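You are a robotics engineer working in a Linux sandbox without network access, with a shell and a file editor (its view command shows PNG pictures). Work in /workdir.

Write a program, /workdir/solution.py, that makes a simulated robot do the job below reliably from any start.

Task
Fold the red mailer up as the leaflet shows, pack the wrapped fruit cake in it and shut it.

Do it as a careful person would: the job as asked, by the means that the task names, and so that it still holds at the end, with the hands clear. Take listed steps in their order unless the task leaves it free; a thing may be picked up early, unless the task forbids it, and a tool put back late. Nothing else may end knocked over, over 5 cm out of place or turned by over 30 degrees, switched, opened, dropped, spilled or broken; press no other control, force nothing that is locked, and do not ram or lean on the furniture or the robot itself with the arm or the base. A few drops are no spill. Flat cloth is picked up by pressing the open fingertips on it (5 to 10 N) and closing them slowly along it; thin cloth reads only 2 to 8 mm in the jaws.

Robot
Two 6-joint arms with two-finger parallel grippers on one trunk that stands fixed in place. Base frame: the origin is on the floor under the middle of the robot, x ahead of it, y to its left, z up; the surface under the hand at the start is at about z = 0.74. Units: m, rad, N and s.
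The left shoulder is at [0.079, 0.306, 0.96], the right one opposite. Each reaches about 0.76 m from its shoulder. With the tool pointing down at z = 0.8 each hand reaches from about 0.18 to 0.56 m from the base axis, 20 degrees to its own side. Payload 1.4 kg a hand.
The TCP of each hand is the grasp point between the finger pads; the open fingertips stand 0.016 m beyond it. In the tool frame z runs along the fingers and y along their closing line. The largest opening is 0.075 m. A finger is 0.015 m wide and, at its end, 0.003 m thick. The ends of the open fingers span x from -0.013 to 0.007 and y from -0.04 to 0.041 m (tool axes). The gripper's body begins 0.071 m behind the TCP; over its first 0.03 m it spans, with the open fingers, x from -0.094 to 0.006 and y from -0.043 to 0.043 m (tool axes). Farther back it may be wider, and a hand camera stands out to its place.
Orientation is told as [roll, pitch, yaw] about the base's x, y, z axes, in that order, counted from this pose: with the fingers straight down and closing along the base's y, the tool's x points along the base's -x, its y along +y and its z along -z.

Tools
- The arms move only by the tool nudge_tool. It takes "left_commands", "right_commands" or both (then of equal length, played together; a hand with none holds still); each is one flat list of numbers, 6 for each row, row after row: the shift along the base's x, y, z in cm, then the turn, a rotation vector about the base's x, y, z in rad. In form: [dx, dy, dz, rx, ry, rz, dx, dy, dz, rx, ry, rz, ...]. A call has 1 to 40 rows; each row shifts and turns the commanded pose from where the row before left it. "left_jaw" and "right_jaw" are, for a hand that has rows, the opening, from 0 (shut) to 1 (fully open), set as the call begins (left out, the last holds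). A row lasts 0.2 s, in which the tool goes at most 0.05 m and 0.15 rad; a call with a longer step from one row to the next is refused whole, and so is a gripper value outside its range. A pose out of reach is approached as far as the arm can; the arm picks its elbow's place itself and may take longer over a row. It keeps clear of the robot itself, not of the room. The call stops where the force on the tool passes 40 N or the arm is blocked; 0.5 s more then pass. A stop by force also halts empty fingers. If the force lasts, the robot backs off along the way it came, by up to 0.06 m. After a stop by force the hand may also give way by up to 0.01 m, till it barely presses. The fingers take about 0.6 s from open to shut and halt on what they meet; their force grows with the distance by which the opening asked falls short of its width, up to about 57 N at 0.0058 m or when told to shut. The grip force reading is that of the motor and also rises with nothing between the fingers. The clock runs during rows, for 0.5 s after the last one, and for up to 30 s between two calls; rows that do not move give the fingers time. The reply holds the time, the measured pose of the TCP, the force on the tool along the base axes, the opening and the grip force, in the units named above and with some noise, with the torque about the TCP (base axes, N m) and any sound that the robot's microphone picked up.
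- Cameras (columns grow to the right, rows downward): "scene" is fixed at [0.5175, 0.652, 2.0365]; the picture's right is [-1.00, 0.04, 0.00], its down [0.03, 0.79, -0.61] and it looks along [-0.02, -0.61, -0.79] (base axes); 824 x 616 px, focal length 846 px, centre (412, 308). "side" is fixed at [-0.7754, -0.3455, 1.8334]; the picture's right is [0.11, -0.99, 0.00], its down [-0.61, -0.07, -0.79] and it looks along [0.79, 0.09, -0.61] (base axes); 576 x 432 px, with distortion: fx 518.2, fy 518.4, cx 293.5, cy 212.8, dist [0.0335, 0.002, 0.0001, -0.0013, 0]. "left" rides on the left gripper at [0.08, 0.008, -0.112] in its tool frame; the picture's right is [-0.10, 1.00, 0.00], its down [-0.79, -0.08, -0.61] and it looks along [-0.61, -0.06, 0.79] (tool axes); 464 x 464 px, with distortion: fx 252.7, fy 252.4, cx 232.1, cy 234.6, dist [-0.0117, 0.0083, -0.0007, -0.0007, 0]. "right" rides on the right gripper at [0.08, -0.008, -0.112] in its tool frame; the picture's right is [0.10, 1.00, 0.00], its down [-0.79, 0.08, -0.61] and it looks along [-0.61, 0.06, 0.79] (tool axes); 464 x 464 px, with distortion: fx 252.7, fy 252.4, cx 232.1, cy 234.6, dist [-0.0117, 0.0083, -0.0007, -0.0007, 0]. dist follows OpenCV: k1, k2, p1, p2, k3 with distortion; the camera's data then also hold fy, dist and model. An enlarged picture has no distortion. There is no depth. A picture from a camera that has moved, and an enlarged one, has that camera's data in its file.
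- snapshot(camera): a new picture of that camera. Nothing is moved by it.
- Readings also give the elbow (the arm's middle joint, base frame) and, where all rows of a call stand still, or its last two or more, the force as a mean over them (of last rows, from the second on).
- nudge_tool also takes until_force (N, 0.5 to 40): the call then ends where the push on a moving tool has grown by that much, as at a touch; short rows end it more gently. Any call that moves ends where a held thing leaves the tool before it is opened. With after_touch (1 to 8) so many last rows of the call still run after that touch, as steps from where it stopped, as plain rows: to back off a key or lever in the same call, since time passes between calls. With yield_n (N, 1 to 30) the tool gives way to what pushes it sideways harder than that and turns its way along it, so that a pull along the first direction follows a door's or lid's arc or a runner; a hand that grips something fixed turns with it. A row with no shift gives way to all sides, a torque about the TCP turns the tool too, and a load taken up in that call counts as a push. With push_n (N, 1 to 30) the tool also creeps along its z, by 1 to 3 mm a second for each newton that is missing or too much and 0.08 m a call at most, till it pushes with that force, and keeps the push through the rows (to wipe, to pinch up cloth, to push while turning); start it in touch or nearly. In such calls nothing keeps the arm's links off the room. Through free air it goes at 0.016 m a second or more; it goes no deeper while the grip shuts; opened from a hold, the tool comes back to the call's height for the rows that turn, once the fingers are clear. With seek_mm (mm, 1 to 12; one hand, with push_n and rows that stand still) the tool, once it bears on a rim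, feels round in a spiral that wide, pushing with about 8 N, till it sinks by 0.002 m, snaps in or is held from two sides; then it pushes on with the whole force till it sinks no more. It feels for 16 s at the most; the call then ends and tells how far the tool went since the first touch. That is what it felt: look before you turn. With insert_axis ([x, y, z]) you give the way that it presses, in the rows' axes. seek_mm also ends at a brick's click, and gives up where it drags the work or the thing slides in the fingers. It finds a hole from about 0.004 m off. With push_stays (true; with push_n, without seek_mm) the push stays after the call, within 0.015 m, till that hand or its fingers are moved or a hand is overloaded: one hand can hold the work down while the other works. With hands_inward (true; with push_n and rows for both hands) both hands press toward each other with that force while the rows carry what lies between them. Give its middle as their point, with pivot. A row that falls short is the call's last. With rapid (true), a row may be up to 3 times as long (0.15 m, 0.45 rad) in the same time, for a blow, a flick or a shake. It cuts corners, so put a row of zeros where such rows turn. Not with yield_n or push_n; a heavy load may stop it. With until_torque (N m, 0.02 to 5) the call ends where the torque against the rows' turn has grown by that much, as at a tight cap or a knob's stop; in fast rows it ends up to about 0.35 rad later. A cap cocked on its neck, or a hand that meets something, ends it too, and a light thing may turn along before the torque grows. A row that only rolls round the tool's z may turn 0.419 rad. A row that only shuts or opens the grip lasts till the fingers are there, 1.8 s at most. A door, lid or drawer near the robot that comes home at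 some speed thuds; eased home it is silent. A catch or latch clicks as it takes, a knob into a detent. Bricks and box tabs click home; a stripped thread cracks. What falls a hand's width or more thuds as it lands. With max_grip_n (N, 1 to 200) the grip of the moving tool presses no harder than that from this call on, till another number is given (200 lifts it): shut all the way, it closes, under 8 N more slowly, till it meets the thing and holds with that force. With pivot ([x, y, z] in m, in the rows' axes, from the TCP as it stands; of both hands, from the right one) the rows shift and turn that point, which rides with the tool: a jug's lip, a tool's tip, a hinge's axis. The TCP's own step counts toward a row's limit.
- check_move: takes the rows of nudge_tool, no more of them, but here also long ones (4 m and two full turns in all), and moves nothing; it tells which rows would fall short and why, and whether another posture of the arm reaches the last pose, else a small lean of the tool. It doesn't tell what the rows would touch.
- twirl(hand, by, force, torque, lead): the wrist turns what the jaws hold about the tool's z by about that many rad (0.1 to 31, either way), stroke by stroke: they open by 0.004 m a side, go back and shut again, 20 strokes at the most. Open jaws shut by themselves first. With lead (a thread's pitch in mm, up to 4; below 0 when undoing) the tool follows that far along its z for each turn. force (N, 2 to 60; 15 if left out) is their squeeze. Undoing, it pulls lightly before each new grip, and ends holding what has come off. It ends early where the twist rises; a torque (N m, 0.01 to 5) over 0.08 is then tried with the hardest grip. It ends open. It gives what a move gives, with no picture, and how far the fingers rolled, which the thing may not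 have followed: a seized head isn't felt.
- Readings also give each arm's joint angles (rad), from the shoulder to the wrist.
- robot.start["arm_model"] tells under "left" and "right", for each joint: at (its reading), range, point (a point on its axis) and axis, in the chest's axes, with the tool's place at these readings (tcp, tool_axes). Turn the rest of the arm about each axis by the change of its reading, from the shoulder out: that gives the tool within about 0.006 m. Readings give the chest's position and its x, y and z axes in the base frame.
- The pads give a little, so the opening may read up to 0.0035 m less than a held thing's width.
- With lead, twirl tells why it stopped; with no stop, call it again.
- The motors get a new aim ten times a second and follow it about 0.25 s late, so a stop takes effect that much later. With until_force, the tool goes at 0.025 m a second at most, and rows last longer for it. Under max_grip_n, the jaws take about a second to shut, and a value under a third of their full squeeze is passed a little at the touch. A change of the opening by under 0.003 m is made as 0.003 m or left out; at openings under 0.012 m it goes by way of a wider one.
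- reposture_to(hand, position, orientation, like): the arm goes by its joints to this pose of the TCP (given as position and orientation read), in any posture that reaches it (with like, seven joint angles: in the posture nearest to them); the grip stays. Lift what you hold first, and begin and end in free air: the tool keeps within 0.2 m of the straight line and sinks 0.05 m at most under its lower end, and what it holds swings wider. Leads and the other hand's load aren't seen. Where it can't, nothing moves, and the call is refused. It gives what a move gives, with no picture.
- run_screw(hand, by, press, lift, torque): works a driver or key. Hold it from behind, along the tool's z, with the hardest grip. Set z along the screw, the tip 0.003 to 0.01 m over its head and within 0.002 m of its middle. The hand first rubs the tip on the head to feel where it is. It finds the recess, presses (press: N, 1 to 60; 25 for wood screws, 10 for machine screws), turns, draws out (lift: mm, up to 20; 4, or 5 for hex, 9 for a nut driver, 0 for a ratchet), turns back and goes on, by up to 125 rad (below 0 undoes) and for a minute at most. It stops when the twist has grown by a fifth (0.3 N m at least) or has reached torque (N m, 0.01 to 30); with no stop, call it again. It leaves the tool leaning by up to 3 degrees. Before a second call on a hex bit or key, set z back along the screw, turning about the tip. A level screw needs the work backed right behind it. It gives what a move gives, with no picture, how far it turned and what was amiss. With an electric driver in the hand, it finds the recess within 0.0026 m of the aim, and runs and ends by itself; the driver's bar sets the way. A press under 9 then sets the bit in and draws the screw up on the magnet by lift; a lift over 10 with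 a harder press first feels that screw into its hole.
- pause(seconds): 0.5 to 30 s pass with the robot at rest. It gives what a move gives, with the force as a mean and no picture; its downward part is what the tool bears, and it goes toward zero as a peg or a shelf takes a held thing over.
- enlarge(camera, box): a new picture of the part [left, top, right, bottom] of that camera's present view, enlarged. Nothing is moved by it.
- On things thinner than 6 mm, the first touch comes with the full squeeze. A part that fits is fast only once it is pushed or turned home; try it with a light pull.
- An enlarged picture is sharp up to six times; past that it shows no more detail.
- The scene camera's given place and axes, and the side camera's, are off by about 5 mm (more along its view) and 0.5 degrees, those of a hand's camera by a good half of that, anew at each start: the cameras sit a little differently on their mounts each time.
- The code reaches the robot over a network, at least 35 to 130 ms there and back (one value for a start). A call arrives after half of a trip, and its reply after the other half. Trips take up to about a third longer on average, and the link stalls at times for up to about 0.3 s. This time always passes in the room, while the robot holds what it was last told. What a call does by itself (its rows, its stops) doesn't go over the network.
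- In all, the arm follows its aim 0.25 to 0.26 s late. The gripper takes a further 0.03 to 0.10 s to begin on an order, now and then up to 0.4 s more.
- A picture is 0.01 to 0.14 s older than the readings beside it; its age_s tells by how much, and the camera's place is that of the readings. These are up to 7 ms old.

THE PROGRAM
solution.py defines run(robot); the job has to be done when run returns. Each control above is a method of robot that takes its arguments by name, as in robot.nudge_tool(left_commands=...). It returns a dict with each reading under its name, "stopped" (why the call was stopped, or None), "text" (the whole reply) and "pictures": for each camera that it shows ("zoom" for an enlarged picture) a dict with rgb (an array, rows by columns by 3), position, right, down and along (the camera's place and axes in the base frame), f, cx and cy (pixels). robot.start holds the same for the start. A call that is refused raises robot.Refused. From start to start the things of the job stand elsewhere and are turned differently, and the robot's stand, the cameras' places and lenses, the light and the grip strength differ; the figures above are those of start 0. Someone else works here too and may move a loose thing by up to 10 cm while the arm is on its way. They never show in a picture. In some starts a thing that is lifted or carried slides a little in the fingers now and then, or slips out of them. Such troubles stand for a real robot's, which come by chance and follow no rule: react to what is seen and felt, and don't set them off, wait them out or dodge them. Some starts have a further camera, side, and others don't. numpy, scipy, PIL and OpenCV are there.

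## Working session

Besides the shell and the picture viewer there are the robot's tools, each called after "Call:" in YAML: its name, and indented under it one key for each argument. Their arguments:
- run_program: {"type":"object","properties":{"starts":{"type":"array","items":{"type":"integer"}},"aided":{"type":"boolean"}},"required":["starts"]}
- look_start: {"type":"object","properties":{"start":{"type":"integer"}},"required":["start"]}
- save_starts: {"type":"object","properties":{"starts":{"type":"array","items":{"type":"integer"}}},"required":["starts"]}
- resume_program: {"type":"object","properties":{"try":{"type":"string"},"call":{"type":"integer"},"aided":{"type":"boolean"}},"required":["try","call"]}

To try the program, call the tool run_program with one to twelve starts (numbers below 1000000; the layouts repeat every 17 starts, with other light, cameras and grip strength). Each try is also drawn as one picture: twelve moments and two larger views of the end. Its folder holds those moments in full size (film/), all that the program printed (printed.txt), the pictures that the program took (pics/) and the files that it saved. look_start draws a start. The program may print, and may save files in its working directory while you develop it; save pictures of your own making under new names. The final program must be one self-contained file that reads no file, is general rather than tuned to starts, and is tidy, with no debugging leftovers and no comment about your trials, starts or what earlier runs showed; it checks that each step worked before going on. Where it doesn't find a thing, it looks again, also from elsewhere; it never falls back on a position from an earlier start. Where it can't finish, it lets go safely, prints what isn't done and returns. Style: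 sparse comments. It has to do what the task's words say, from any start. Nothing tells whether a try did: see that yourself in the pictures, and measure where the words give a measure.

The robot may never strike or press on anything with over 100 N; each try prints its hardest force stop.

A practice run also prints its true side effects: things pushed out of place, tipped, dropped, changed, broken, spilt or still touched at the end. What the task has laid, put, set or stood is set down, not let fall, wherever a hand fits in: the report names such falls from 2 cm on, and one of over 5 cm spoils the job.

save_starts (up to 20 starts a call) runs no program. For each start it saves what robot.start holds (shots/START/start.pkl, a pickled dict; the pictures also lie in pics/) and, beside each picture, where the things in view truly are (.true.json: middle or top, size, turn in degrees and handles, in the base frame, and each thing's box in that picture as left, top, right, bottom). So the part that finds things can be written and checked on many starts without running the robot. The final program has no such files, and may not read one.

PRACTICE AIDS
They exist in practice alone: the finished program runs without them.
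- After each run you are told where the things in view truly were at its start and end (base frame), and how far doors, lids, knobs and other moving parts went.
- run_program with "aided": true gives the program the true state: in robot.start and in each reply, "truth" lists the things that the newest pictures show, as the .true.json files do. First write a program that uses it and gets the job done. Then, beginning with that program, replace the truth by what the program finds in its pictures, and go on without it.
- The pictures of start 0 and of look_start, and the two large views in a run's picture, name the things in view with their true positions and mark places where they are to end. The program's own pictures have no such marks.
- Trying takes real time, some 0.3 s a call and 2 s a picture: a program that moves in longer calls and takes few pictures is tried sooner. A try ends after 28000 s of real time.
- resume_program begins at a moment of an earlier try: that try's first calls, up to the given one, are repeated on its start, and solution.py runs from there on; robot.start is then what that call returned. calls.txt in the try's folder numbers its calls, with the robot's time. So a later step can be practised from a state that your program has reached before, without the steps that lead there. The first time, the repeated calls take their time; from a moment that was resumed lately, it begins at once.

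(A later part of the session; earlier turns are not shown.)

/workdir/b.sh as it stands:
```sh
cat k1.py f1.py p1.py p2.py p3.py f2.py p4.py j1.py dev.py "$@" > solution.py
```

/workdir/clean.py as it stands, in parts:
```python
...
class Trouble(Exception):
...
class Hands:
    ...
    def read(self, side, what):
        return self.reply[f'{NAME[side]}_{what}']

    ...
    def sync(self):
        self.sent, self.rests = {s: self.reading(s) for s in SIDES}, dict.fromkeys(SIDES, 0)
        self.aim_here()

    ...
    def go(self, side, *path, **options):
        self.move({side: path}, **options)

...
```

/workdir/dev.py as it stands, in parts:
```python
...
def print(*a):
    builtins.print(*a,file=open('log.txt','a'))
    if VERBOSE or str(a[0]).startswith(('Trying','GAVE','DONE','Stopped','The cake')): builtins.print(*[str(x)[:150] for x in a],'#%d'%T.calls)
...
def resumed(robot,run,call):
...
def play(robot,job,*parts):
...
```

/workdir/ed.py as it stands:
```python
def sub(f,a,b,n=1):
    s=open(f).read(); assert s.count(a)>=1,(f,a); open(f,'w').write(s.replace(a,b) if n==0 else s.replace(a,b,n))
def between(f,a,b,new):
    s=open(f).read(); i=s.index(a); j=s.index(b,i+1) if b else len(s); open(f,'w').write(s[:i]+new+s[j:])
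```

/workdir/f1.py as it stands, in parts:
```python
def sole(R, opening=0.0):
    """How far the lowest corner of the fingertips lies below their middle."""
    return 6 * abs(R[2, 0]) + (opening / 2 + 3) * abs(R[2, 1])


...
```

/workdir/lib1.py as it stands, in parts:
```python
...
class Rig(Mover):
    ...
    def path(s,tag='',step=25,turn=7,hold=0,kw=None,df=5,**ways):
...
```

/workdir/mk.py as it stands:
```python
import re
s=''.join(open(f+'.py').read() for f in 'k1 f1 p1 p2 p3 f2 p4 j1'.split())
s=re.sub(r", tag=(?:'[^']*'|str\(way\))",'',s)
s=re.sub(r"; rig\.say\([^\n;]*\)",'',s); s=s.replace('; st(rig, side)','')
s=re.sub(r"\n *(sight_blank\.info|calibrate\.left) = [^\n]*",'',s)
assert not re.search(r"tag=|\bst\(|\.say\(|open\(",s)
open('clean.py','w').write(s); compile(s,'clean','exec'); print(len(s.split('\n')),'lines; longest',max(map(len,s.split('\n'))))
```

```bash
cd /workdir && cat > tidy3.py <<'E'
import re
drop={'k1':'push pose reaches placement'.split(),'f1':'blend press on_wing on_flap_edge on_lid tuck_flap roll_side hold_upright'.split(),
'p1':'laid sample'.split(),'p2':'dots'.split(),'p3':'placed depth route clearance'.split(),'f2':'before behind carry draws'.split(),
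'p4':'circle survey facing'.split(),'j1':'withdraw back_off holds_cake'.split()}
for f,names in drop.items():
    s=open(f+'.py').read()
    for n in names:
        s,k=re.subn(r'(def %s\([^\n]*\n)\s*"""[^\n]*"""\n'%n,r'\1',s); assert k==1,(f,n)
    open(f+'.py','w').write(s)
E
python3 tidy3.py; python3 mk.py; grep -c '"""' clean.py
python3 - <<'E'
import ast,re,collections
s=open('/workdir/clean.py').read(); t=ast.parse(s)
names=collections.Counter(re.findall(r'[A-Za-z_]\w*',re.sub(r'"""[^\n]*"""','',s)))
for n in ast.walk(t):
    if isinstance(n,(ast.FunctionDef,ast.ClassDef)) and names[n.name]<2: print('unused',n.name)
    if isinstance(n,ast.FunctionDef):
        st={x.id for x in ast.walk(n) if isinstance(x,ast.Name) and isinstance(x.ctx,ast.Store)}|{a.arg for a in n.args.args}
        ld={x.id for x in ast.walk(n) if isinstance(x,ast.Name) and isinstance(x.ctx,ast.Load)}
        if st-ld-{'_','self'}: print(n.name,st-ld)
for n in t.body:
    if isinstance(n,ast.Assign):
        for x in ast.walk(n.targets[0]):
            if isinstance(x,ast.Name) and names[x.id]<2: print('unused',x.id)
at=collections.Counter((x.attr,type(x.ctx).__name__) for x in ast.walk(t) if isinstance(x,ast.Attribute))
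print([a for a,c in at if c=='Store' and (a,'Load') not in at])
E
grep -n "sole(" clean.py; grep -n "top=64\|strain=0.85\|reach=31\|half=44\|height=295\|height=110\|scales" clean.py
cat > x6.py <<'E'


VERBOSE=True
def run(robot):
    t=robot.start['t']
    run_,call,how={976:('094_start100',541,'over'),899:('094_start101',485,'in'),917:('094_start104',485,'over2')}[min((976,899,917),key=lambda v:abs(v-t))]
    job = resumed(robot,run_,call); rig=job.rig; go=rig.go
    def fake(side,*path,**k):
        if k.get('tag')==how.strip('2'):
            rig.go=go
            if how=='in':
                go(side,((rig.aim[side][0]+path[0][0])/2,*path[0][1:]),**k)
            else:
                n=3 if how=='over' else 4
                go(side,*path[:n],(0.4*path[n-1][0]+0.6*path[n][0],*path[n][1:]),**k)
            rig.sync(); raise Trouble('test stop')
        go(side,*path,**k)
    rig.go=fake
    play(robot, job, job.pack)
E
sh b.sh x6.py
```

```text
1744 lines; longest 120
74
unused run
[]
319:def sole(R, opening=0.0):
339:    point = point + sole(R) * Z
354:def release(rig, side, height=110):
540:def crease_side(rig, side, top=64):
681:def on_flap(side, lid, flap, strain=0.85, reach=31):
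853:def fit(views, thing, shape, guess, spread, scales=(24, 16, 10, 6, 4, 3, 2, 1.5, 1.5)):
856:    for scale in scales:
922:def find_fingertips(views, half=44):
1427:    def facing(self, side, target, R, height=295):
```

Call:
resume_program:
  try: "094_start100"
  call: 541
  aided: true

```text
start 100: the program ran to its end; ended at 1068 s after 48 calls; force stops 0; side effects: none; picture: runs/095_start100/film.png
truly, at the start (base frame, m): red mailer middle [0.429, -0.088, 0.741], turned -134.0 degrees; wrapped fruit cake middle [0.598, 0.229, 0.759], turned 130.0 degrees; red mailer inside top [0.432, -0.091, 0.743], turned -134.0 degrees; red mailer right outer wall middle [0.331, -0.188, 0.741], turned to 0.0 degrees (shut 90.0, open 0.0); red mailer right wall top middle [0.307, -0.213, 0.741], turned to 0.0 degrees (shut 90.0, open 0.0); red mailer right inner wall middle [0.283, -0.238, 0.741], turned to 0.0 degrees (shut 90.0, open 0.0); red mailer right back ear middle [0.402, -0.247, 0.741], turned to 0.0 degrees (shut 90.0, open 0.0); red mailer right front ear middle [0.271, -0.119, 0.741], turned to -0.0 degrees (shut 90.0, open 0.0); red mailer back wall middle [0.495, -0.153, 0.741], turned to -0.0 degrees (shut 90.0, open 0.0); red mailer front wall middle [0.362, -0.023, 0.741], turned to 0.0 degrees (shut 90.0, open 0.0); red mailer right lid wing middle [0.478, -0.304, 0.741], turned to 0.0 degrees (shut 90.0, open 0.0); red mailer lid middle [0.561, -0.217, 0.741], turned to -0.0 degrees (shut 90.0, open 0.0); red mailer left outer wall middle [0.526, 0.012, 0.741], turned to 0.0 degrees (shut 90.0, open 0.0); red mailer left back ear middle [0.587, -0.057, 0.741], turned to 0.0 degrees (shut 90.0, open 0.0); red mailer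 left front ear middle [0.455, 0.071, 0.741], turned to -0.0 degrees (shut 90.0, open 0.0); red mailer tuck flap middle [0.624, -0.278, 0.741], turned to -0.0 degrees (shut 90.0, open 0.0)
truly, at the end (base frame, m): red mailer middle [0.401, 0.016, 0.741], turned -102.0 degrees; wrapped fruit cake middle [0.405, 0.02, 0.762], turned 77.0 degrees; red mailer inside top [0.404, 0.016, 0.743], turned -102.0 degrees; red mailer right lid wing middle [0.435, -0.114, 0.865], turned to -0.5 degrees (shut 90.0, open 0.0); red mailer left lid wing middle [0.485, 0.122, 0.865], turned to 0.0 degrees (shut 90.0, open 0.0); red mailer tuck flap middle [0.459, 0.004, 0.952], turned to 1.2 degrees (shut 90.0, open 0.0); red mailer left wall top middle [0.422, 0.119, 0.805], turned to 87.8 degrees (shut 90.0, open 0.0); red mailer right wall top middle [0.379, -0.087, 0.805], turned to 88.7 degrees (shut 90.0, open 0.0); red mailer lid middle [0.46, 0.004, 0.864], turned to 0.0 degrees (shut 90.0, open 0.0); red mailer left outer wall middle [0.423, 0.123, 0.773], turned to 89.6 degrees (shut 90.0, open 0.0); red mailer right outer wall middle [0.378, -0.09, 0.773], turned to 89.6 degrees (shut 90.0, open 0.0); red mailer right back ear middle [0.412, -0.093, 0.771], turned to 89.5 degrees (shut 90.0, open 0.0); red mailer left inner wall middle [0.422, 0.116, 0.774], turned to 91.5 degrees (shut 90.0, open 0.0); red mailer right inner wall middle [0.379, -0.083, 0.774], turned to 90.6 degrees (shut 90.0, open 0.0); red mailer left back ear middle [0.455, 0.112, 0.771], turned to 89.5 degrees (shut 90.0, open 0.0); red mailer left front ear middle [0.389, 0.126, 0.772], turned to 89.5 degrees (shut 90.0, open 0.0)
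truly, parts that move: red mailer right outer wall turns from 90 (shut) to 0 (open) degrees: 0 at the start, -0.6 to 90.4 on the way, 89.6 at the end; red mailer right wall top turns from 90 (shut) to 0 (open) degrees: 0 at the start, -0.6 to 99 on the way, 88.7 at the end; red mailer right inner wall turns from 90 (shut) to 0 (open) degrees: 0 at the start, 0 to 110.7 on the way, 90.6 at the end; red mailer right back ear turns from 90 (shut) to 0 (open) degrees: 0 at the start, -41.9 to 150.2 on the way, 89.5 at the end; red mailer right front ear turns from 90 (shut) to 0 (open) degrees: -0 at the start, -9.2 to 160 on the way, 89.5 at the end; red mailer back wall turns from 90 (shut) to 0 (open) degrees: -0 at the start, -0.1 to 151.4 on the way, 90.4 at the end; red mailer front wall turns from 90 (shut) to 0 (open) degrees: 0 at the start, 0 to 139.3 on the way, 89.5 at the end; red mailer right lid wing turns from 90 (shut) to 0 (open) degrees: 0 at the start, -0.5 to 0.5 on the way, -0.5 at the end
> pack_cake #541 t976 #541
   cake [664 247 -5][3.1 -1.4 -0.0] #545
   over l[6 223 80] e[-1 2 -1] F[-1 0 -3] w55.0 box[-1 2 1]/0 cake[5 224 103]/15 #548
   brought back l[204 275 20] e[1 -2 0] F[-3 1 0] w55.0 cake[201 278 -173]/0 #549
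Trying again: test stop #549
look #565 bad 0.002 [407 20 -12] err [0.6 -2.0 -0.8] Lr=82(88) Li=98(91) Rr=81(89) Ri=98(90) #565
   cake [663 246 -6][0.8 -2.8 -1.1] #565
   cake None #565
> pack_cake #565 t1023 #565
   cake [665 246 -6][2.1 -3.2 -0.9] #569
   over l[-14 2 114] e[0 2 0] F[-2 0 -3] w55.0 cake[-15 6 90]/15 #572
   in l[-4 1 51] e[-1 1 1] F[0 0 -2] w55.0 cake[-4 3 90]/15 #573
   down l[-1 3 29] e[-1 3 -1] F[0 0 -1] w55.0 cake[-1 6 91]/15 #574
   out l[-17 1 140] e[-1 1 0] F[-1 0 0] w64.0 box[-3 1 1]/0 cake[0 6 90]/0 #576
look #589 bad 0.012 [405 20 -12] err [0.6 -1.8 -0.7] Lr=82(88) Li=98(92) Rr=81(89) Ri=98(91) #589
   cake None #589
   cake [411 24 77][2.3 -1.8 -0.5] #589
DONE #589
memory 283 #589
```

```bash
cd /workdir && python3 - <<'E'
from ed import *
sub('f1.py','def sole(R, opening=0.0):','def sole(R):')
sub('f1.py','(opening / 2 + 3) * abs(R[2, 1])','3 * abs(R[2, 1])')
sub('f1.py','of the fingertips lies below','of the shut fingertips lies below')
E
sh b.sh x6.py
```

```text
(no output)
```

Call:
resume_program:
  try: "094_start101"
  call: 485
  aided: true

```text
start 101: the program ran to its end; ended at 1000 s after 52 calls; force stops 0; side effects: none; picture: runs/096_start101/film.png
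truly, at the start (base frame, m): red mailer middle [0.302, -0.111, 0.741], turned -125.0 degrees; wrapped fruit cake middle [0.535, 0.04, 0.759], turned -85.0 degrees; red mailer inside top [0.306, -0.113, 0.743], turned -125.0 degrees; red mailer right back ear middle [0.301, -0.272, 0.741], turned to 0.0 degrees (shut 90.0, open 0.0); red mailer back wall middle [0.378, -0.164, 0.741], turned to -0.0 degrees (shut 90.0, open 0.0); red mailer right outer wall middle [0.222, -0.225, 0.741], turned to 0.0 degrees (shut 90.0, open 0.0); red mailer right lid wing middle [0.385, -0.316, 0.741], turned to 0.0 degrees (shut 90.0, open 0.0); red mailer right wall top middle [0.202, -0.254, 0.741], turned to 0.0 degrees (shut 90.0, open 0.0); red mailer lid middle [0.453, -0.217, 0.741], turned to -0.0 degrees (shut 90.0, open 0.0); red mailer right inner wall middle [0.182, -0.282, 0.741], turned to 0.0 degrees (shut 90.0, open 0.0); red mailer right front ear middle [0.151, -0.166, 0.741], turned to -0.0 degrees (shut 90.0, open 0.0); red mailer front wall middle [0.226, -0.057, 0.741], turned to 0.0 degrees (shut 90.0, open 0.0); red mailer tuck flap middle [0.525, -0.268, 0.741], turned to -0.0 degrees (shut 90.0, open 0.0); red mailer left back ear middle [0.454, -0.055, 0.741], turned to 0.0 degrees (shut 90.0, open 0.0); red mailer left lid wing middle [0.523, -0.119, 0.741], turned to 0.0 degrees (shut 90.0, open 0.0); red mailer left outer wall middle [0.383, 0.004, 0.741], turned to 0.0 degrees (shut 90.0, open 0.0)
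truly, at the end (base frame, m): red mailer middle [0.397, -0.008, 0.741], turned -96.0 degrees; wrapped fruit cake middle [0.401, -0.005, 0.762], turned -96.0 degrees; red mailer inside top [0.401, -0.009, 0.743], turned -96.0 degrees; red mailer right lid wing middle [0.445, -0.134, 0.865], turned to -0.5 degrees (shut 90.0, open 0.0); red mailer left lid wing middle [0.468, 0.106, 0.865], turned to 0.9 degrees (shut 90.0, open 0.0); red mailer tuck flap middle [0.454, -0.014, 0.952], turned to 1.4 degrees (shut 90.0, open 0.0); red mailer right wall top middle [0.387, -0.113, 0.804], turned to 92.7 degrees (shut 90.0, open 0.0); red mailer left wall top middle [0.408, 0.096, 0.805], turned to 90.1 degrees (shut 90.0, open 0.0); red mailer lid middle [0.457, -0.014, 0.864], turned to 0.5 degrees (shut 90.0, open 0.0); red mailer right outer wall middle [0.386, -0.116, 0.773], turned to 89.6 degrees (shut 90.0, open 0.0); red mailer left outer wall middle [0.408, 0.1, 0.773], turned to 89.6 degrees (shut 90.0, open 0.0); red mailer right back ear middle [0.42, -0.116, 0.771], turned to 89.5 degrees (shut 90.0, open 0.0); red mailer right inner wall middle [0.387, -0.109, 0.773], turned to 86.6 degrees (shut 90.0, open 0.0); red mailer left back ear middle [0.441, 0.093, 0.771], turned to 89.5 degrees (shut 90.0, open 0.0); red mailer left inner wall middle [0.407, 0.093, 0.773], turned to 89.2 degrees (shut 90.0, open 0.0); red mailer left front ear middle [0.374, 0.1, 0.772], turned to 89.5 degrees (shut 90.0, open 0.0)
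truly, parts that move: red mailer right back ear turns from 90 (shut) to 0 (open) degrees: 0 at the start, -37.1 to 151.3 on the way, 89.5 at the end; red mailer back wall turns from 90 (shut) to 0 (open) degrees: -0 at the start, -0 to 150.2 on the way, 90.5 at the end; red mailer right outer wall turns from 90 (shut) to 0 (open) degrees: 0 at the start, -0.4 to 90.4 on the way, 89.6 at the end; red mailer right lid wing turns from 90 (shut) to 0 (open) degrees: 0 at the start, -0.5 to 0.5 on the way, -0.5 at the end; red mailer right wall top turns from 90 (shut) to 0 (open) degrees: 0 at the start, -0.6 to 99 on the way, 92.7 at the end; red mailer lid turns from 90 (shut) to 0 (open) degrees: -0 at the start, -0 to 7.6 on the way, 0.5 at the end; red mailer right inner wall turns from 90 (shut) to 0 (open) degrees: 0 at the start, 0 to 110.1 on the way, 86.6 at the end; red mailer right front ear turns from 90 (shut) to 0 (open) degrees: -0 at the start, -10.6 to 156.4 on the way, 89.5 at the end
> pack_cake #485 t899 #485
   cake [652 205 171][0.6 2.7 0.3] #489
   cake [652 204 171][1.2 1.4 0.2] #491
   over l[-15 0 116] e[-1 0 2] F[-2 0 -4] w54.9 box[-2 -2 0]/0 cake[-16 1 -90]/15 #494
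   in l[-10 1 84] e[-1 1 2] F[-1 1 -2] w55.0 cake[-10 0 -90]/15 #495
   brought back l[232 224 24] e[2 -4 4] F[-3 0 1] w55.1 cake[231 225 -4]/0 #497
Trying again: test stop #497
look #513 bad 0.000 [402 -2 -5] err [1.8 1.6 -0.2] Lr=80(90) Li=98(89) Rr=82(93) Ri=98(87) #513
   cake [655 203 172][1.8 1.6 1.4] #513
   cake None #513
> pack_cake #513 t956 #513
   cake [654 203 171][1.2 1.1 0.1] #517
   over l[-16 0 115] e[-2 0 1] F[0 0 -4] w55.0 cake[-16 1 -90]/15 #520
   in l[-4 1 50] e[-1 1 0] F[0 1 -3] w55.0 cake[-4 1 -90]/14 #521
   down l[-3 1 31] e[-3 1 1] F[-1 2 6] w55.5 cake[-2 2 -90]/11 #522
   out l[-17 1 138] e[-1 1 -2] F[0 0 -1] w63.4 box[-5 -1 0]/0 cake[-1 2 -90]/0 #524
look #537 bad 0.006 [399 -1 -5] err [2.1 0.8 0.2] Lr=80(90) Li=98(89) Rr=82(93) Ri=98(87) #537
   cake None #537
   cake [402 3 86][0.3 2.0 1.1] #537
DONE #537
memory 282 #537
```

```bash
cd /workdir && python3 mk.py && cp clean.py solution.py && (python3 dry.py 0 4 12 14 | grep -o "DONE.*") && grep -o "DONE.*" dry_before.txt | sed -n '1p;5p;13p;15p'; mkdir -p old/ctx16b && cp k1.py f1.py p1.py p2.py p3.py f2.py p4.py j1.py clean.py old/ctx16b/
```

```text
1744 lines; longest 120
DONE calls 452 t 1042 sum 22706.1831
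DONE calls 484 t 1110 sum 24344.3110
DONE calls 486 t 1105 sum 24264.4185
DONE calls 487 t 1109 sum 24277.5980
DONE calls 452 t 1042 sum 22706.1831
DONE calls 484 t 1110 sum 24344.3110
DONE calls 486 t 1105 sum 24264.4185
DONE calls 487 t 1109 sum 24277.5980
```

Call:
run_program:
  starts: [108,109,110,111,112,113]

```text
start 108: the program ran to its end; ended at 1243 s after 665 calls; force stops 0; side effects: none; picture: runs/097_start108/film.png
truly, at the start (base frame, m): red mailer middle [0.331, -0.074, 0.741], turned -118.0 degrees; wrapped fruit cake middle [0.676, 0.014, 0.759], turned -59.0 degrees; red mailer inside top [0.335, -0.076, 0.743], turned -118.0 degrees; red mailer right back ear middle [0.349, -0.234, 0.741], turned to 0.0 degrees (shut 90.0, open 0.0); red mailer right outer wall middle [0.265, -0.197, 0.741], turned to 0.0 degrees (shut 90.0, open 0.0); red mailer back wall middle [0.413, -0.118, 0.741], turned to -0.0 degrees (shut 90.0, open 0.0); red mailer right wall top middle [0.248, -0.227, 0.741], turned to 0.0 degrees (shut 90.0, open 0.0); red mailer right lid wing middle [0.437, -0.268, 0.741], turned to 0.0 degrees (shut 90.0, open 0.0); red mailer right inner wall middle [0.232, -0.258, 0.741], turned to 0.0 degrees (shut 90.0, open 0.0); red mailer lid middle [0.494, -0.162, 0.741], turned to -0.0 degrees (shut 90.0, open 0.0); red mailer right front ear middle [0.188, -0.146, 0.741], turned to -0.0 degrees (shut 90.0, open 0.0); red mailer front wall middle [0.25, -0.03, 0.741], turned to 0.0 degrees (shut 90.0, open 0.0); red mailer tuck flap middle [0.571, -0.204, 0.741], turned to -0.0 degrees (shut 90.0, open 0.0); red mailer left back ear middle [0.475, -0.001, 0.741], turned to 0.0 degrees (shut 90.0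, open 0.0); red mailer left outer wall middle [0.398, 0.049, 0.741], turned to 0.0 degrees (shut 90.0, open 0.0); red mailer left lid wing middle [0.552, -0.056, 0.741], turned to 0.0 degrees (shut 90.0, open 0.0)
truly, at the end (base frame, m): red mailer middle [0.396, -0.001, 0.741], turned -90.0 degrees; wrapped fruit cake middle [0.399, 0.004, 0.762], turned -90.0 degrees; red mailer inside top [0.4, -0.001, 0.743], turned -90.0 degrees; red mailer right wall top middle [0.395, -0.106, 0.804], turned to 92.1 degrees (shut 90.0, open 0.0); red mailer left wall top middle [0.396, 0.105, 0.804], turned to 91.0 degrees (shut 90.0, open 0.0); red mailer right outer wall middle [0.395, -0.109, 0.773], turned to 89.6 degrees (shut 90.0, open 0.0); red mailer right lid wing middle [0.395, -0.096, 0.779], turned to 92.6 degrees (shut 90.0, open 0.0); red mailer left outer wall middle [0.396, 0.108, 0.773], turned to 89.6 degrees (shut 90.0, open 0.0); red mailer left lid wing middle [0.397, 0.096, 0.779], turned to 90.5 degrees (shut 90.0, open 0.0); red mailer right back ear middle [0.428, -0.106, 0.771], turned to 89.6 degrees (shut 90.0, open 0.0); red mailer right inner wall middle [0.395, -0.102, 0.773], turned to 87.3 degrees (shut 90.0, open 0.0); red mailer left back ear middle [0.43, 0.104, 0.771], turned to 89.6 degrees (shut 90.0, open 0.0); red mailer left inner wall middle [0.396, 0.101, 0.773], turned to 88.4 degrees (shut 90.0, open 0.0); red mailer right front ear middle [0.361, -0.105, 0.772], turned to 89.5 degrees (shut 90.0, open 0.0); red mailer left front ear middle [0.362, 0.105, 0.772], turned to 89.5 degrees (shut 90.0, open 0.0); red mailer lid middle [0.396, -0.001, 0.802], turned to 91.2 degrees (shut 90.0, open 0.0)
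truly, parts that move: red mailer right back ear turns from 90 (shut) to 0 (open) degrees: 0 at the start, -30.8 to 154 on the way, 89.6 at the end; red mailer right outer wall turns from 90 (shut) to 0 (open) degrees: 0 at the start, -0.3 to 90.4 on the way, 89.6 at the end; red mailer back wall turns from 90 (shut) to 0 (open) degrees: -0 at the start, -0 to 148.7 on the way, 90.9 at the end; red mailer right wall top turns from 90 (shut) to 0 (open) degrees: 0 at the start, -0.6 to 99 on the way, 92.1 at the end; red mailer right lid wing turns from 90 (shut) to 0 (open) degrees: 0 at the start, -0.5 to 156.1 on the way, 92.6 at the end; red mailer right inner wall turns from 90 (shut) to 0 (open) degrees: 0 at the start, 0 to 110.5 on the way, 87.3 at the end; red mailer lid turns from 90 (shut) to 0 (open) degrees: -0 at the start, -28.3 to 91.2 on the way, 91.2 at the end; red mailer right front ear turns from 90 (shut) to 0 (open) degrees: -0 at the start, -18 to 157.5 on the way, 89.5 at the end
The cake is packed and the mailer is shut.

start 109: the program ran to its end; ended at 1255 s after 660 calls; force stops 0; side effects: none; picture: runs/097_start109/film.png
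truly, at the start (base frame, m): red mailer middle [0.331, -0.106, 0.741], turned -167.0 degrees; wrapped fruit cake middle [0.541, 0.062, 0.759], turned 173.0 degrees; red mailer inside top [0.332, -0.109, 0.743], turned -167.0 degrees; red mailer back wall middle [0.352, -0.196, 0.741], turned to -0.0 degrees (shut 90.0, open 0.0); red mailer lid middle [0.372, -0.285, 0.741], turned to -0.0 degrees (shut 90.0, open 0.0); red mailer right back ear middle [0.222, -0.224, 0.741], turned to 0.0 degrees (shut 90.0, open 0.0); red mailer left back ear middle [0.48, -0.165, 0.741], turned to 0.0 degrees (shut 90.0, open 0.0); red mailer right lid wing middle [0.255, -0.313, 0.741], turned to 0.0 degrees (shut 90.0, open 0.0); red mailer right outer wall middle [0.194, -0.137, 0.741], turned to 0.0 degrees (shut 90.0, open 0.0); red mailer left lid wing middle [0.49, -0.259, 0.741], turned to 0.0 degrees (shut 90.0, open 0.0); red mailer left outer wall middle [0.467, -0.074, 0.741], turned to 0.0 degrees (shut 90.0, open 0.0); red mailer front wall middle [0.31, -0.015, 0.741], turned to 0.0 degrees (shut 90.0, open 0.0); red mailer tuck flap middle [0.392, -0.371, 0.741], turned to -0.0 degrees (shut 90.0, open 0.0); red mailer right wall top middle [0.16, -0.145, 0.741], turned to 0.0 degrees (shut 90.0, open 0.0); red mailer left wall top middle [0.501, -0.066, 0.741], turned to 0.0 degrees (shut 90.0, open 0.0); red mailer right front ear middle [0.181, -0.046, 0.741], turned to -0.0 degrees (shut 90.0, open 0.0)
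truly, at the end (base frame, m): red mailer middle [0.402, -0.038, 0.741], turned -88.0 degrees; wrapped fruit cake middle [0.406, -0.035, 0.762], turned 92.0 degrees; red mailer inside top [0.406, -0.038, 0.743], turned -88.0 degrees; red mailer right wall top middle [0.407, -0.144, 0.804], turned to 92.2 degrees (shut 90.0, open 0.0); red mailer left wall top middle [0.398, 0.067, 0.804], turned to 91.6 degrees (shut 90.0, open 0.0); red mailer right outer wall middle [0.407, -0.147, 0.773], turned to 89.6 degrees (shut 90.0, open 0.0); red mailer right lid wing middle [0.407, -0.135, 0.779], turned to 90.9 degrees (shut 90.0, open 0.0); red mailer left outer wall middle [0.398, 0.07, 0.773], turned to 89.6 degrees (shut 90.0, open 0.0); red mailer left lid wing middle [0.399, 0.059, 0.779], turned to 89.7 degrees (shut 90.0, open 0.0); red mailer right inner wall middle [0.406, -0.14, 0.773], turned to 87.2 degrees (shut 90.0, open 0.0); red mailer left back ear middle [0.431, 0.068, 0.771], turned to 89.6 degrees (shut 90.0, open 0.0); red mailer left inner wall middle [0.398, 0.063, 0.773], turned to 87.7 degrees (shut 90.0, open 0.0); red mailer left front ear middle [0.364, 0.065, 0.772], turned to 89.5 degrees (shut 90.0, open 0.0); red mailer lid middle [0.403, -0.038, 0.802], turned to 91.4 degrees (shut 90.0, open 0.0); red mailer back wall middle [0.463, -0.036, 0.773], turned to 90.8 degrees (shut 90.0, open 0.0); red mailer front wall middle [0.341, -0.041, 0.773], turned to 89.6 degrees (shut 90.0, open 0.0)
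truly, parts that move: red mailer back wall turns from 90 (shut) to 0 (open) degrees: -0 at the start, -0.2 to 148.3 on the way, 90.8 at the end; red mailer lid turns from 90 (shut) to 0 (open) degrees: -0 at the start, -27.3 to 91.4 on the way, 91.4 at the end; red mailer right back ear turns from 90 (shut) to 0 (open) degrees: 0 at the start, -28.9 to 151.1 on the way, 89.6 at the end; red mailer left back ear turns from 90 (shut) to 0 (open) degrees: 0 at the start, -28.9 to 145.4 on the way, 89.6 at the end; red mailer right lid wing turns from 90 (shut) to 0 (open) degrees: 0 at the start, -0.5 to 153.3 on the way, 90.9 at the end; red mailer right outer wall turns from 90 (shut) to 0 (open) degrees: 0 at the start, -0.2 to 90.4 on the way, 89.6 at the end; red mailer left lid wing turns from 90 (shut) to 0 (open) degrees: 0 at the start, 0 to 151.4 on the way, 89.7 at the end; red mailer left outer wall turns from 90 (shut) to 0 (open) degrees: 0 at the start, -0.5 to 90.4 on the way, 89.6 at the end
The cake is packed and the mailer is shut.

start 110: the program ran to its end; ended at 1316 s after 715 calls; force stops 0; side effects: none; picture: runs/097_start110/film.png
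truly, at the start (base frame, m): red mailer middle [0.315, -0.165, 0.741], turned -131.0 degrees; wrapped fruit cake middle [0.61, 0.103, 0.759], turned -93.0 degrees; red mailer inside top [0.318, -0.168, 0.743], turned -131.0 degrees; red mailer back wall middle [0.386, -0.226, 0.741], turned to -0.0 degrees (shut 90.0, open 0.0); red mailer right back ear middle [0.298, -0.325, 0.741], turned to 0.0 degrees (shut 90.0, open 0.0); red mailer right outer wall middle [0.224, -0.271, 0.741], turned to 0.0 degrees (shut 90.0, open 0.0); red mailer right wall top middle [0.201, -0.297, 0.741], turned to 0.0 degrees (shut 90.0, open 0.0); red mailer lid middle [0.455, -0.285, 0.741], turned to -0.0 degrees (shut 90.0, open 0.0); red mailer front wall middle [0.245, -0.104, 0.741], turned to 0.0 degrees (shut 90.0, open 0.0); red mailer right lid wing middle [0.377, -0.377, 0.741], turned to 0.0 degrees (shut 90.0, open 0.0); red mailer right front ear middle [0.159, -0.205, 0.741], turned to -0.0 degrees (shut 90.0, open 0.0); red mailer right inner wall middle [0.179, -0.323, 0.741], turned to 0.0 degrees (shut 90.0, open 0.0); red mailer left back ear middle [0.471, -0.125, 0.741], turned to 0.0 degrees (shut 90.0, open 0.0); red mailer left outer wall middle [0.407, -0.059, 0.741], turned to 0.0 degrees (shut 90.0, open 0.0); red mailer left lid wing middle [0.534, -0.195, 0.741], turned to 0.0 degrees (shut 90.0, open 0.0); red mailer left wall top middle [0.43, -0.033, 0.741], turned to 0.0 degrees (shut 90.0, open 0.0)
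truly, at the end (base frame, m): red mailer middle [0.397, -0.001, 0.741], turned -93.0 degrees; wrapped fruit cake middle [0.4, 0.001, 0.762], turned -93.0 degrees; red mailer inside top [0.401, -0.002, 0.743], turned -93.0 degrees; red mailer right wall top middle [0.391, -0.106, 0.804], turned to 92.2 degrees (shut 90.0, open 0.0); red mailer left wall top middle [0.403, 0.104, 0.805], turned to 87.9 degrees (shut 90.0, open 0.0); red mailer right lid wing middle [0.392, -0.098, 0.78], turned to 91.5 degrees (shut 90.0, open 0.0); red mailer left lid wing middle [0.402, 0.095, 0.78], turned to 90.3 degrees (shut 90.0, open 0.0); red mailer right outer wall middle [0.391, -0.11, 0.773], turned to 89.6 degrees (shut 90.0, open 0.0); red mailer left outer wall middle [0.403, 0.107, 0.773], turned to 89.6 degrees (shut 90.0, open 0.0); red mailer right back ear middle [0.425, -0.108, 0.771], turned to 89.6 degrees (shut 90.0, open 0.0); red mailer right inner wall middle [0.391, -0.103, 0.773], turned to 87.1 degrees (shut 90.0, open 0.0); red mailer left inner wall middle [0.403, 0.1, 0.774], turned to 91.5 degrees (shut 90.0, open 0.0); red mailer left back ear middle [0.436, 0.102, 0.771], turned to 89.6 degrees (shut 90.0, open 0.0); red mailer right front ear middle [0.357, -0.105, 0.772], turned to 89.5 degrees (shut 90.0, open 0.0); red mailer left front ear middle [0.369, 0.105, 0.772], turned to 89.5 degrees (shut 90.0, open 0.0); red mailer lid middle [0.397, -0.001, 0.803], turned to 90.2 degrees (shut 90.0, open 0.0)
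truly, parts that move: red mailer back wall turns from 90 (shut) to 0 (open) degrees: -0 at the start, -0.1 to 149.1 on the way, 90.9 at the end; red mailer right back ear turns from 90 (shut) to 0 (open) degrees: 0 at the start, -32.3 to 153 on the way, 89.6 at the end; red mailer right outer wall turns from 90 (shut) to 0 (open) degrees: 0 at the start, -0.3 to 90.4 on the way, 89.6 at the end; red mailer right wall top turns from 90 (shut) to 0 (open) degrees: 0 at the start, -0.6 to 99.2 on the way, 92.2 at the end; red mailer lid turns from 90 (shut) to 0 (open) degrees: -0 at the start, -27.9 to 90.2 on the way, 90.2 at the end; red mailer front wall turns from 90 (shut) to 0 (open) degrees: 0 at the start, 0 to 141 on the way, 89.5 at the end; red mailer right lid wing turns from 90 (shut) to 0 (open) degrees: 0 at the start, -0.5 to 154.4 on the way, 91.5 at the end; red mailer right front ear turns from 90 (shut) to 0 (open) degrees: -0 at the start, -12.8 to 160 on the way, 89.5 at the end
The cake is packed and the mailer is shut.

start 111: the program ran to its end; ended at 1308 s after 696 calls; force stops 0; side effects: none; picture: runs/097_start111/film.png
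truly, at the start (base frame, m): red mailer middle [0.348, -0.25, 0.741], turned -104.0 degrees; wrapped fruit cake middle [0.607, 0.118, 0.759], turned -55.0 degrees; red mailer inside top [0.352, -0.251, 0.743], turned -104.0 degrees; red mailer right outer wall middle [0.315, -0.386, 0.741], turned to 0.0 degrees (shut 90.0, open 0.0); red mailer right wall top middle [0.307, -0.42, 0.741], turned to 0.0 degrees (shut 90.0, open 0.0); red mailer right front ear middle [0.228, -0.357, 0.741], turned to -0.0 degrees (shut 90.0, open 0.0); red mailer right back ear middle [0.406, -0.4, 0.741], turned to 0.0 degrees (shut 90.0, open 0.0); red mailer front wall middle [0.258, -0.228, 0.741], turned to 0.0 degrees (shut 90.0, open 0.0); red mailer right inner wall middle [0.299, -0.453, 0.741], turned to 0.0 degrees (shut 90.0, open 0.0); red mailer back wall middle [0.439, -0.272, 0.741], turned to -0.0 degrees (shut 90.0, open 0.0); red mailer right lid wing middle [0.5, -0.41, 0.741], turned to 0.0 degrees (shut 90.0, open 0.0); red mailer lid middle [0.528, -0.293, 0.741], turned to -0.0 degrees (shut 90.0, open 0.0); red mailer left outer wall middle [0.381, -0.114, 0.741], turned to 0.0 degrees (shut 90.0, open 0.0); red mailer left front ear middle [0.29, -0.1, 0.741], turned to -0.0 degrees (shut 90.0, open 0.0); red mailer left back ear middle [0.468, -0.143, 0.741], turned to 0.0 degrees (shut 90.0, open 0.0); red mailer left wall top middle [0.389, -0.08, 0.741], turned to 0.0 degrees (shut 90.0, open 0.0)
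truly, at the end (base frame, m): red mailer middle [0.439, -0.055, 0.741], turned -88.0 degrees; wrapped fruit cake middle [0.437, -0.052, 0.762], turned -87.0 degrees; red mailer inside top [0.443, -0.055, 0.743], turned -88.0 degrees; red mailer right wall top middle [0.443, -0.16, 0.804], turned to 90.6 degrees (shut 90.0, open 0.0); red mailer left wall top middle [0.436, 0.05, 0.804], turned to 91.6 degrees (shut 90.0, open 0.0); red mailer right outer wall middle [0.443, -0.164, 0.773], turned to 89.6 degrees (shut 90.0, open 0.0); red mailer right lid wing middle [0.443, -0.151, 0.779], turned to 91.6 degrees (shut 90.0, open 0.0); red mailer left lid wing middle [0.436, 0.042, 0.779], turned to 89.0 degrees (shut 90.0, open 0.0); red mailer left outer wall middle [0.436, 0.053, 0.773], turned to 89.6 degrees (shut 90.0, open 0.0); red mailer right inner wall middle [0.443, -0.156, 0.773], turned to 88.7 degrees (shut 90.0, open 0.0); red mailer left inner wall middle [0.436, 0.046, 0.773], turned to 87.8 degrees (shut 90.0, open 0.0); red mailer left back ear middle [0.469, 0.051, 0.771], turned to 89.6 degrees (shut 90.0, open 0.0); red mailer left front ear middle [0.402, 0.049, 0.772], turned to 89.5 degrees (shut 90.0, open 0.0); red mailer lid middle [0.44, -0.055, 0.802], turned to 91.1 degrees (shut 90.0, open 0.0); red mailer back wall middle [0.5, -0.053, 0.773], turned to 91.1 degrees (shut 90.0, open 0.0); red mailer front wall middle [0.378, -0.057, 0.773], turned to 89.2 degrees (shut 90.0, open 0.0)
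truly, parts that move: red mailer right outer wall turns from 90 (shut) to 0 (open) degrees: 0 at the start, -0.3 to 90.4 on the way, 89.6 at the end; red mailer right wall top turns from 90 (shut) to 0 (open) degrees: 0 at the start, -0.5 to 99.1 on the way, 90.6 at the end; red mailer right front ear turns from 90 (shut) to 0 (open) degrees: -0 at the start, -14.2 to 153.8 on the way, 89.5 at the end; red mailer right back ear turns from 90 (shut) to 0 (open) degrees: 0 at the start, -32 to 149.6 on the way, 89.6 at the end; red mailer front wall turns from 90 (shut) to 0 (open) degrees: 0 at the start, 0 to 141.7 on the way, 89.2 at the end; red mailer right inner wall turns from 90 (shut) to 0 (open) degrees: 0 at the start, 0 to 105.7 on the way, 88.7 at the end; red mailer back wall turns from 90 (shut) to 0 (open) degrees: -0 at the start, -0 to 149 on the way, 91.1 at the end; red mailer right lid wing turns from 90 (shut) to 0 (open) degrees: 0 at the start, -0.6 to 154.5 on the way, 91.6 at the end
The cake is packed and the mailer is shut.

start 112: the program ran to its end; ended at 1198 s after 642 calls; force stops 0; side effects: none; picture: runs/097_start112/film.png
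truly, at the start (base frame, m): red mailer middle [0.37, -0.122, 0.741], turned -106.0 degrees; wrapped fruit cake middle [0.666, 0.137, 0.759], turned 6.0 degrees; red mailer inside top [0.374, -0.123, 0.743], turned -106.0 degrees; red mailer right front ear middle [0.246, -0.225, 0.741], turned to -0.0 degrees (shut 90.0, open 0.0); red mailer front wall middle [0.281, -0.097, 0.741], turned to 0.0 degrees (shut 90.0, open 0.0); red mailer right outer wall middle [0.332, -0.257, 0.741], turned to 0.0 degrees (shut 90.0, open 0.0); red mailer right wall top middle [0.323, -0.291, 0.741], turned to 0.0 degrees (shut 90.0, open 0.0); red mailer right inner wall middle [0.313, -0.324, 0.741], turned to 0.0 degrees (shut 90.0, open 0.0); red mailer right back ear middle [0.423, -0.275, 0.741], turned to 0.0 degrees (shut 90.0, open 0.0); red mailer back wall middle [0.46, -0.148, 0.741], turned to -0.0 degrees (shut 90.0, open 0.0); red mailer left front ear middle [0.318, 0.03, 0.741], turned to -0.0 degrees (shut 90.0, open 0.0); red mailer left outer wall middle [0.408, 0.012, 0.741], turned to 0.0 degrees (shut 90.0, open 0.0); red mailer right lid wing middle [0.516, -0.289, 0.741], turned to 0.0 degrees (shut 90.0, open 0.0); red mailer left wall top middle [0.418, 0.046, 0.741], turned to 0.0 degrees (shut 90.0, open 0.0); red mailer left back ear middle [0.494, -0.02, 0.741], turned to 0.0 degrees (shut 90.0, open 0.0); red mailer lid middle [0.548, -0.172, 0.741], turned to -0.0 degrees (shut 90.0, open 0.0)
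truly, at the end (base frame, m): red mailer middle [0.412, -0.057, 0.741], turned -89.0 degrees; wrapped fruit cake middle [0.415, -0.053, 0.762], turned -90.0 degrees; red mailer inside top [0.416, -0.057, 0.743], turned -89.0 degrees; red mailer right wall top middle [0.413, -0.163, 0.804], turned to 92.2 degrees (shut 90.0, open 0.0); red mailer left wall top middle [0.411, 0.048, 0.804], turned to 92.0 degrees (shut 90.0, open 0.0); red mailer right outer wall middle [0.413, -0.166, 0.773], turned to 89.6 degrees (shut 90.0, open 0.0); red mailer right lid wing middle [0.414, -0.153, 0.779], turned to 92.5 degrees (shut 90.0, open 0.0); red mailer left lid wing middle [0.412, 0.04, 0.779], turned to 89.4 degrees (shut 90.0, open 0.0); red mailer left outer wall middle [0.411, 0.051, 0.773], turned to 89.6 degrees (shut 90.0, open 0.0); red mailer right back ear middle [0.447, -0.162, 0.771], turned to 89.6 degrees (shut 90.0, open 0.0); red mailer right inner wall middle [0.413, -0.159, 0.773], turned to 87.1 degrees (shut 90.0, open 0.0); red mailer left back ear middle [0.444, 0.048, 0.771], turned to 89.6 degrees (shut 90.0, open 0.0); red mailer left inner wall middle [0.411, 0.044, 0.773], turned to 87.3 degrees (shut 90.0, open 0.0); red mailer right front ear middle [0.379, -0.163, 0.772], turned to 89.5 degrees (shut 90.0, open 0.0); red mailer left front ear middle [0.377, 0.047, 0.772], turned to 89.5 degrees (shut 90.0, open 0.0); red mailer lid middle [0.413, -0.057, 0.802], turned to 91.4 degrees (shut 90.0, open 0.0)
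truly, parts that move: red mailer right front ear turns from 90 (shut) to 0 (open) degrees: -0 at the start, -24.1 to 155.8 on the way, 89.5 at the end; red mailer front wall turns from 90 (shut) to 0 (open) degrees: 0 at the start, 0 to 145.1 on the way, 89.6 at the end; red mailer right outer wall turns from 90 (shut) to 0 (open) degrees: 0 at the start, -0.2 to 90.4 on the way, 89.6 at the end; red mailer right wall top turns from 90 (shut) to 0 (open) degrees: 0 at the start, -0.6 to 99.2 on the way, 92.2 at the end; red mailer right inner wall turns from 90 (shut) to 0 (open) degrees: 0 at the start, -0.6 to 109.7 on the way, 87.1 at the end; red mailer right back ear turns from 90 (shut) to 0 (open) degrees: 0 at the start, -29.2 to 152.8 on the way, 89.6 at the end; red mailer back wall turns from 90 (shut) to 0 (open) degrees: -0 at the start, -0 to 148.4 on the way, 90.8 at the end; red mailer left front ear turns from 90 (shut) to 0 (open) degrees: -0 at the start, -24.1 to 156.6 on the way, 89.5 at the end
The cake is packed and the mailer is shut.

start 113: the program ran to its end; ended at 1258 s after 640 calls; force stops 0; side effects: none; picture: runs/097_start113/film.png
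truly, at the start (base frame, m): red mailer middle [0.434, -0.155, 0.741], turned -118.0 degrees; wrapped fruit cake middle [0.615, 0.187, 0.759], turned 133.0 degrees; red mailer inside top [0.437, -0.157, 0.743], turned -118.0 degrees; red mailer right front ear middle [0.291, -0.23, 0.741], turned to -0.0 degrees (shut 90.0, open 0.0); red mailer right outer wall middle [0.369, -0.279, 0.741], turned to 0.0 degrees (shut 90.0, open 0.0); egg box middle [0.43, 0.6, 0.895], turned -90.0 degrees; red mailer front wall middle [0.352, -0.112, 0.741], turned to 0.0 degrees (shut 90.0, open 0.0); red mailer right wall top middle [0.353, -0.31, 0.741], turned to 0.0 degrees (shut 90.0, open 0.0); red mailer right inner wall middle [0.337, -0.341, 0.741], turned to 0.0 degrees (shut 90.0, open 0.0); red mailer right back ear middle [0.454, -0.315, 0.741], turned to 0.0 degrees (shut 90.0, open 0.0); red mailer back wall middle [0.516, -0.198, 0.741], turned to -0.0 degrees (shut 90.0, open 0.0); red mailer left front ear middle [0.414, 0.005, 0.741], turned to -0.0 degrees (shut 90.0, open 0.0); red mailer left outer wall middle [0.499, -0.031, 0.741], turned to 0.0 degrees (shut 90.0, open 0.0); red mailer right lid wing middle [0.542, -0.348, 0.741], turned to 0.0 degrees (shut 90.0, open 0.0); red mailer lid middle [0.597, -0.241, 0.741], turned to -0.0 degrees (shut 90.0, open 0.0); red mailer left back ear middle [0.576, -0.08, 0.741], turned to 0.0 degrees (shut 90.0, open 0.0)
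truly, at the end (base frame, m): red mailer middle [0.399, 0.001, 0.741], turned -87.0 degrees; wrapped fruit cake middle [0.401, 0.005, 0.762], turned 93.0 degrees; red mailer inside top [0.403, 0.001, 0.743], turned -87.0 degrees; red mailer left wall top middle [0.393, 0.106, 0.805], turned to 86.5 degrees (shut 90.0, open 0.0); red mailer right wall top middle [0.404, -0.104, 0.804], turned to 92.9 degrees (shut 90.0, open 0.0); red mailer right lid wing middle [0.403, -0.096, 0.78], turned to 89.6 degrees (shut 90.0, open 0.0); red mailer left lid wing middle [0.394, 0.098, 0.78], turned to 90.6 degrees (shut 90.0, open 0.0); red mailer left outer wall middle [0.393, 0.109, 0.773], turned to 89.6 degrees (shut 90.0, open 0.0); red mailer right outer wall middle [0.404, -0.107, 0.773], turned to 89.6 degrees (shut 90.0, open 0.0); red mailer left inner wall middle [0.393, 0.102, 0.774], turned to 92.8 degrees (shut 90.0, open 0.0); red mailer left back ear middle [0.427, 0.108, 0.771], turned to 89.6 degrees (shut 90.0, open 0.0); red mailer right back ear middle [0.437, -0.102, 0.771], turned to 89.6 degrees (shut 90.0, open 0.0); red mailer right inner wall middle [0.404, -0.1, 0.773], turned to 86.4 degrees (shut 90.0, open 0.0); red mailer right front ear middle [0.37, -0.106, 0.772], turned to 89.5 degrees (shut 90.0, open 0.0); red mailer left front ear middle [0.359, 0.104, 0.772], turned to 89.5 degrees (shut 90.0, open 0.0); red mailer lid middle [0.399, 0.001, 0.804], turned to 90.0 degrees (shut 90.0, open 0.0)
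truly, parts that move: red mailer right front ear turns from 90 (shut) to 0 (open) degrees: -0 at the start, -20.4 to 157.3 on the way, 89.5 at the end; red mailer right outer wall turns from 90 (shut) to 0 (open) degrees: 0 at the start, -0.4 to 90.4 on the way, 89.6 at the end; red mailer front wall turns from 90 (shut) to 0 (open) degrees: 0 at the start, 0 to 143.7 on the way, 89.5 at the end; red mailer right wall top turns from 90 (shut) to 0 (open) degrees: 0 at the start, -0.6 to 99 on the way, 92.9 at the end; red mailer right inner wall turns from 90 (shut) to 0 (open) degrees: 0 at the start, -0.6 to 110.3 on the way, 86.4 at the end; red mailer right back ear turns from 90 (shut) to 0 (open) degrees: 0 at the start, -34.3 to 153.3 on the way, 89.6 at the end; red mailer back wall turns from 90 (shut) to 0 (open) degrees: -0 at the start, -0 to 149.5 on the way, 90.9 at the end; red mailer left front ear turns from 90 (shut) to 0 (open) degrees: -0 at the start, -20.4 to 151.2 on the way, 89.5 at the end
The cake is packed and the mailer is shut.
```

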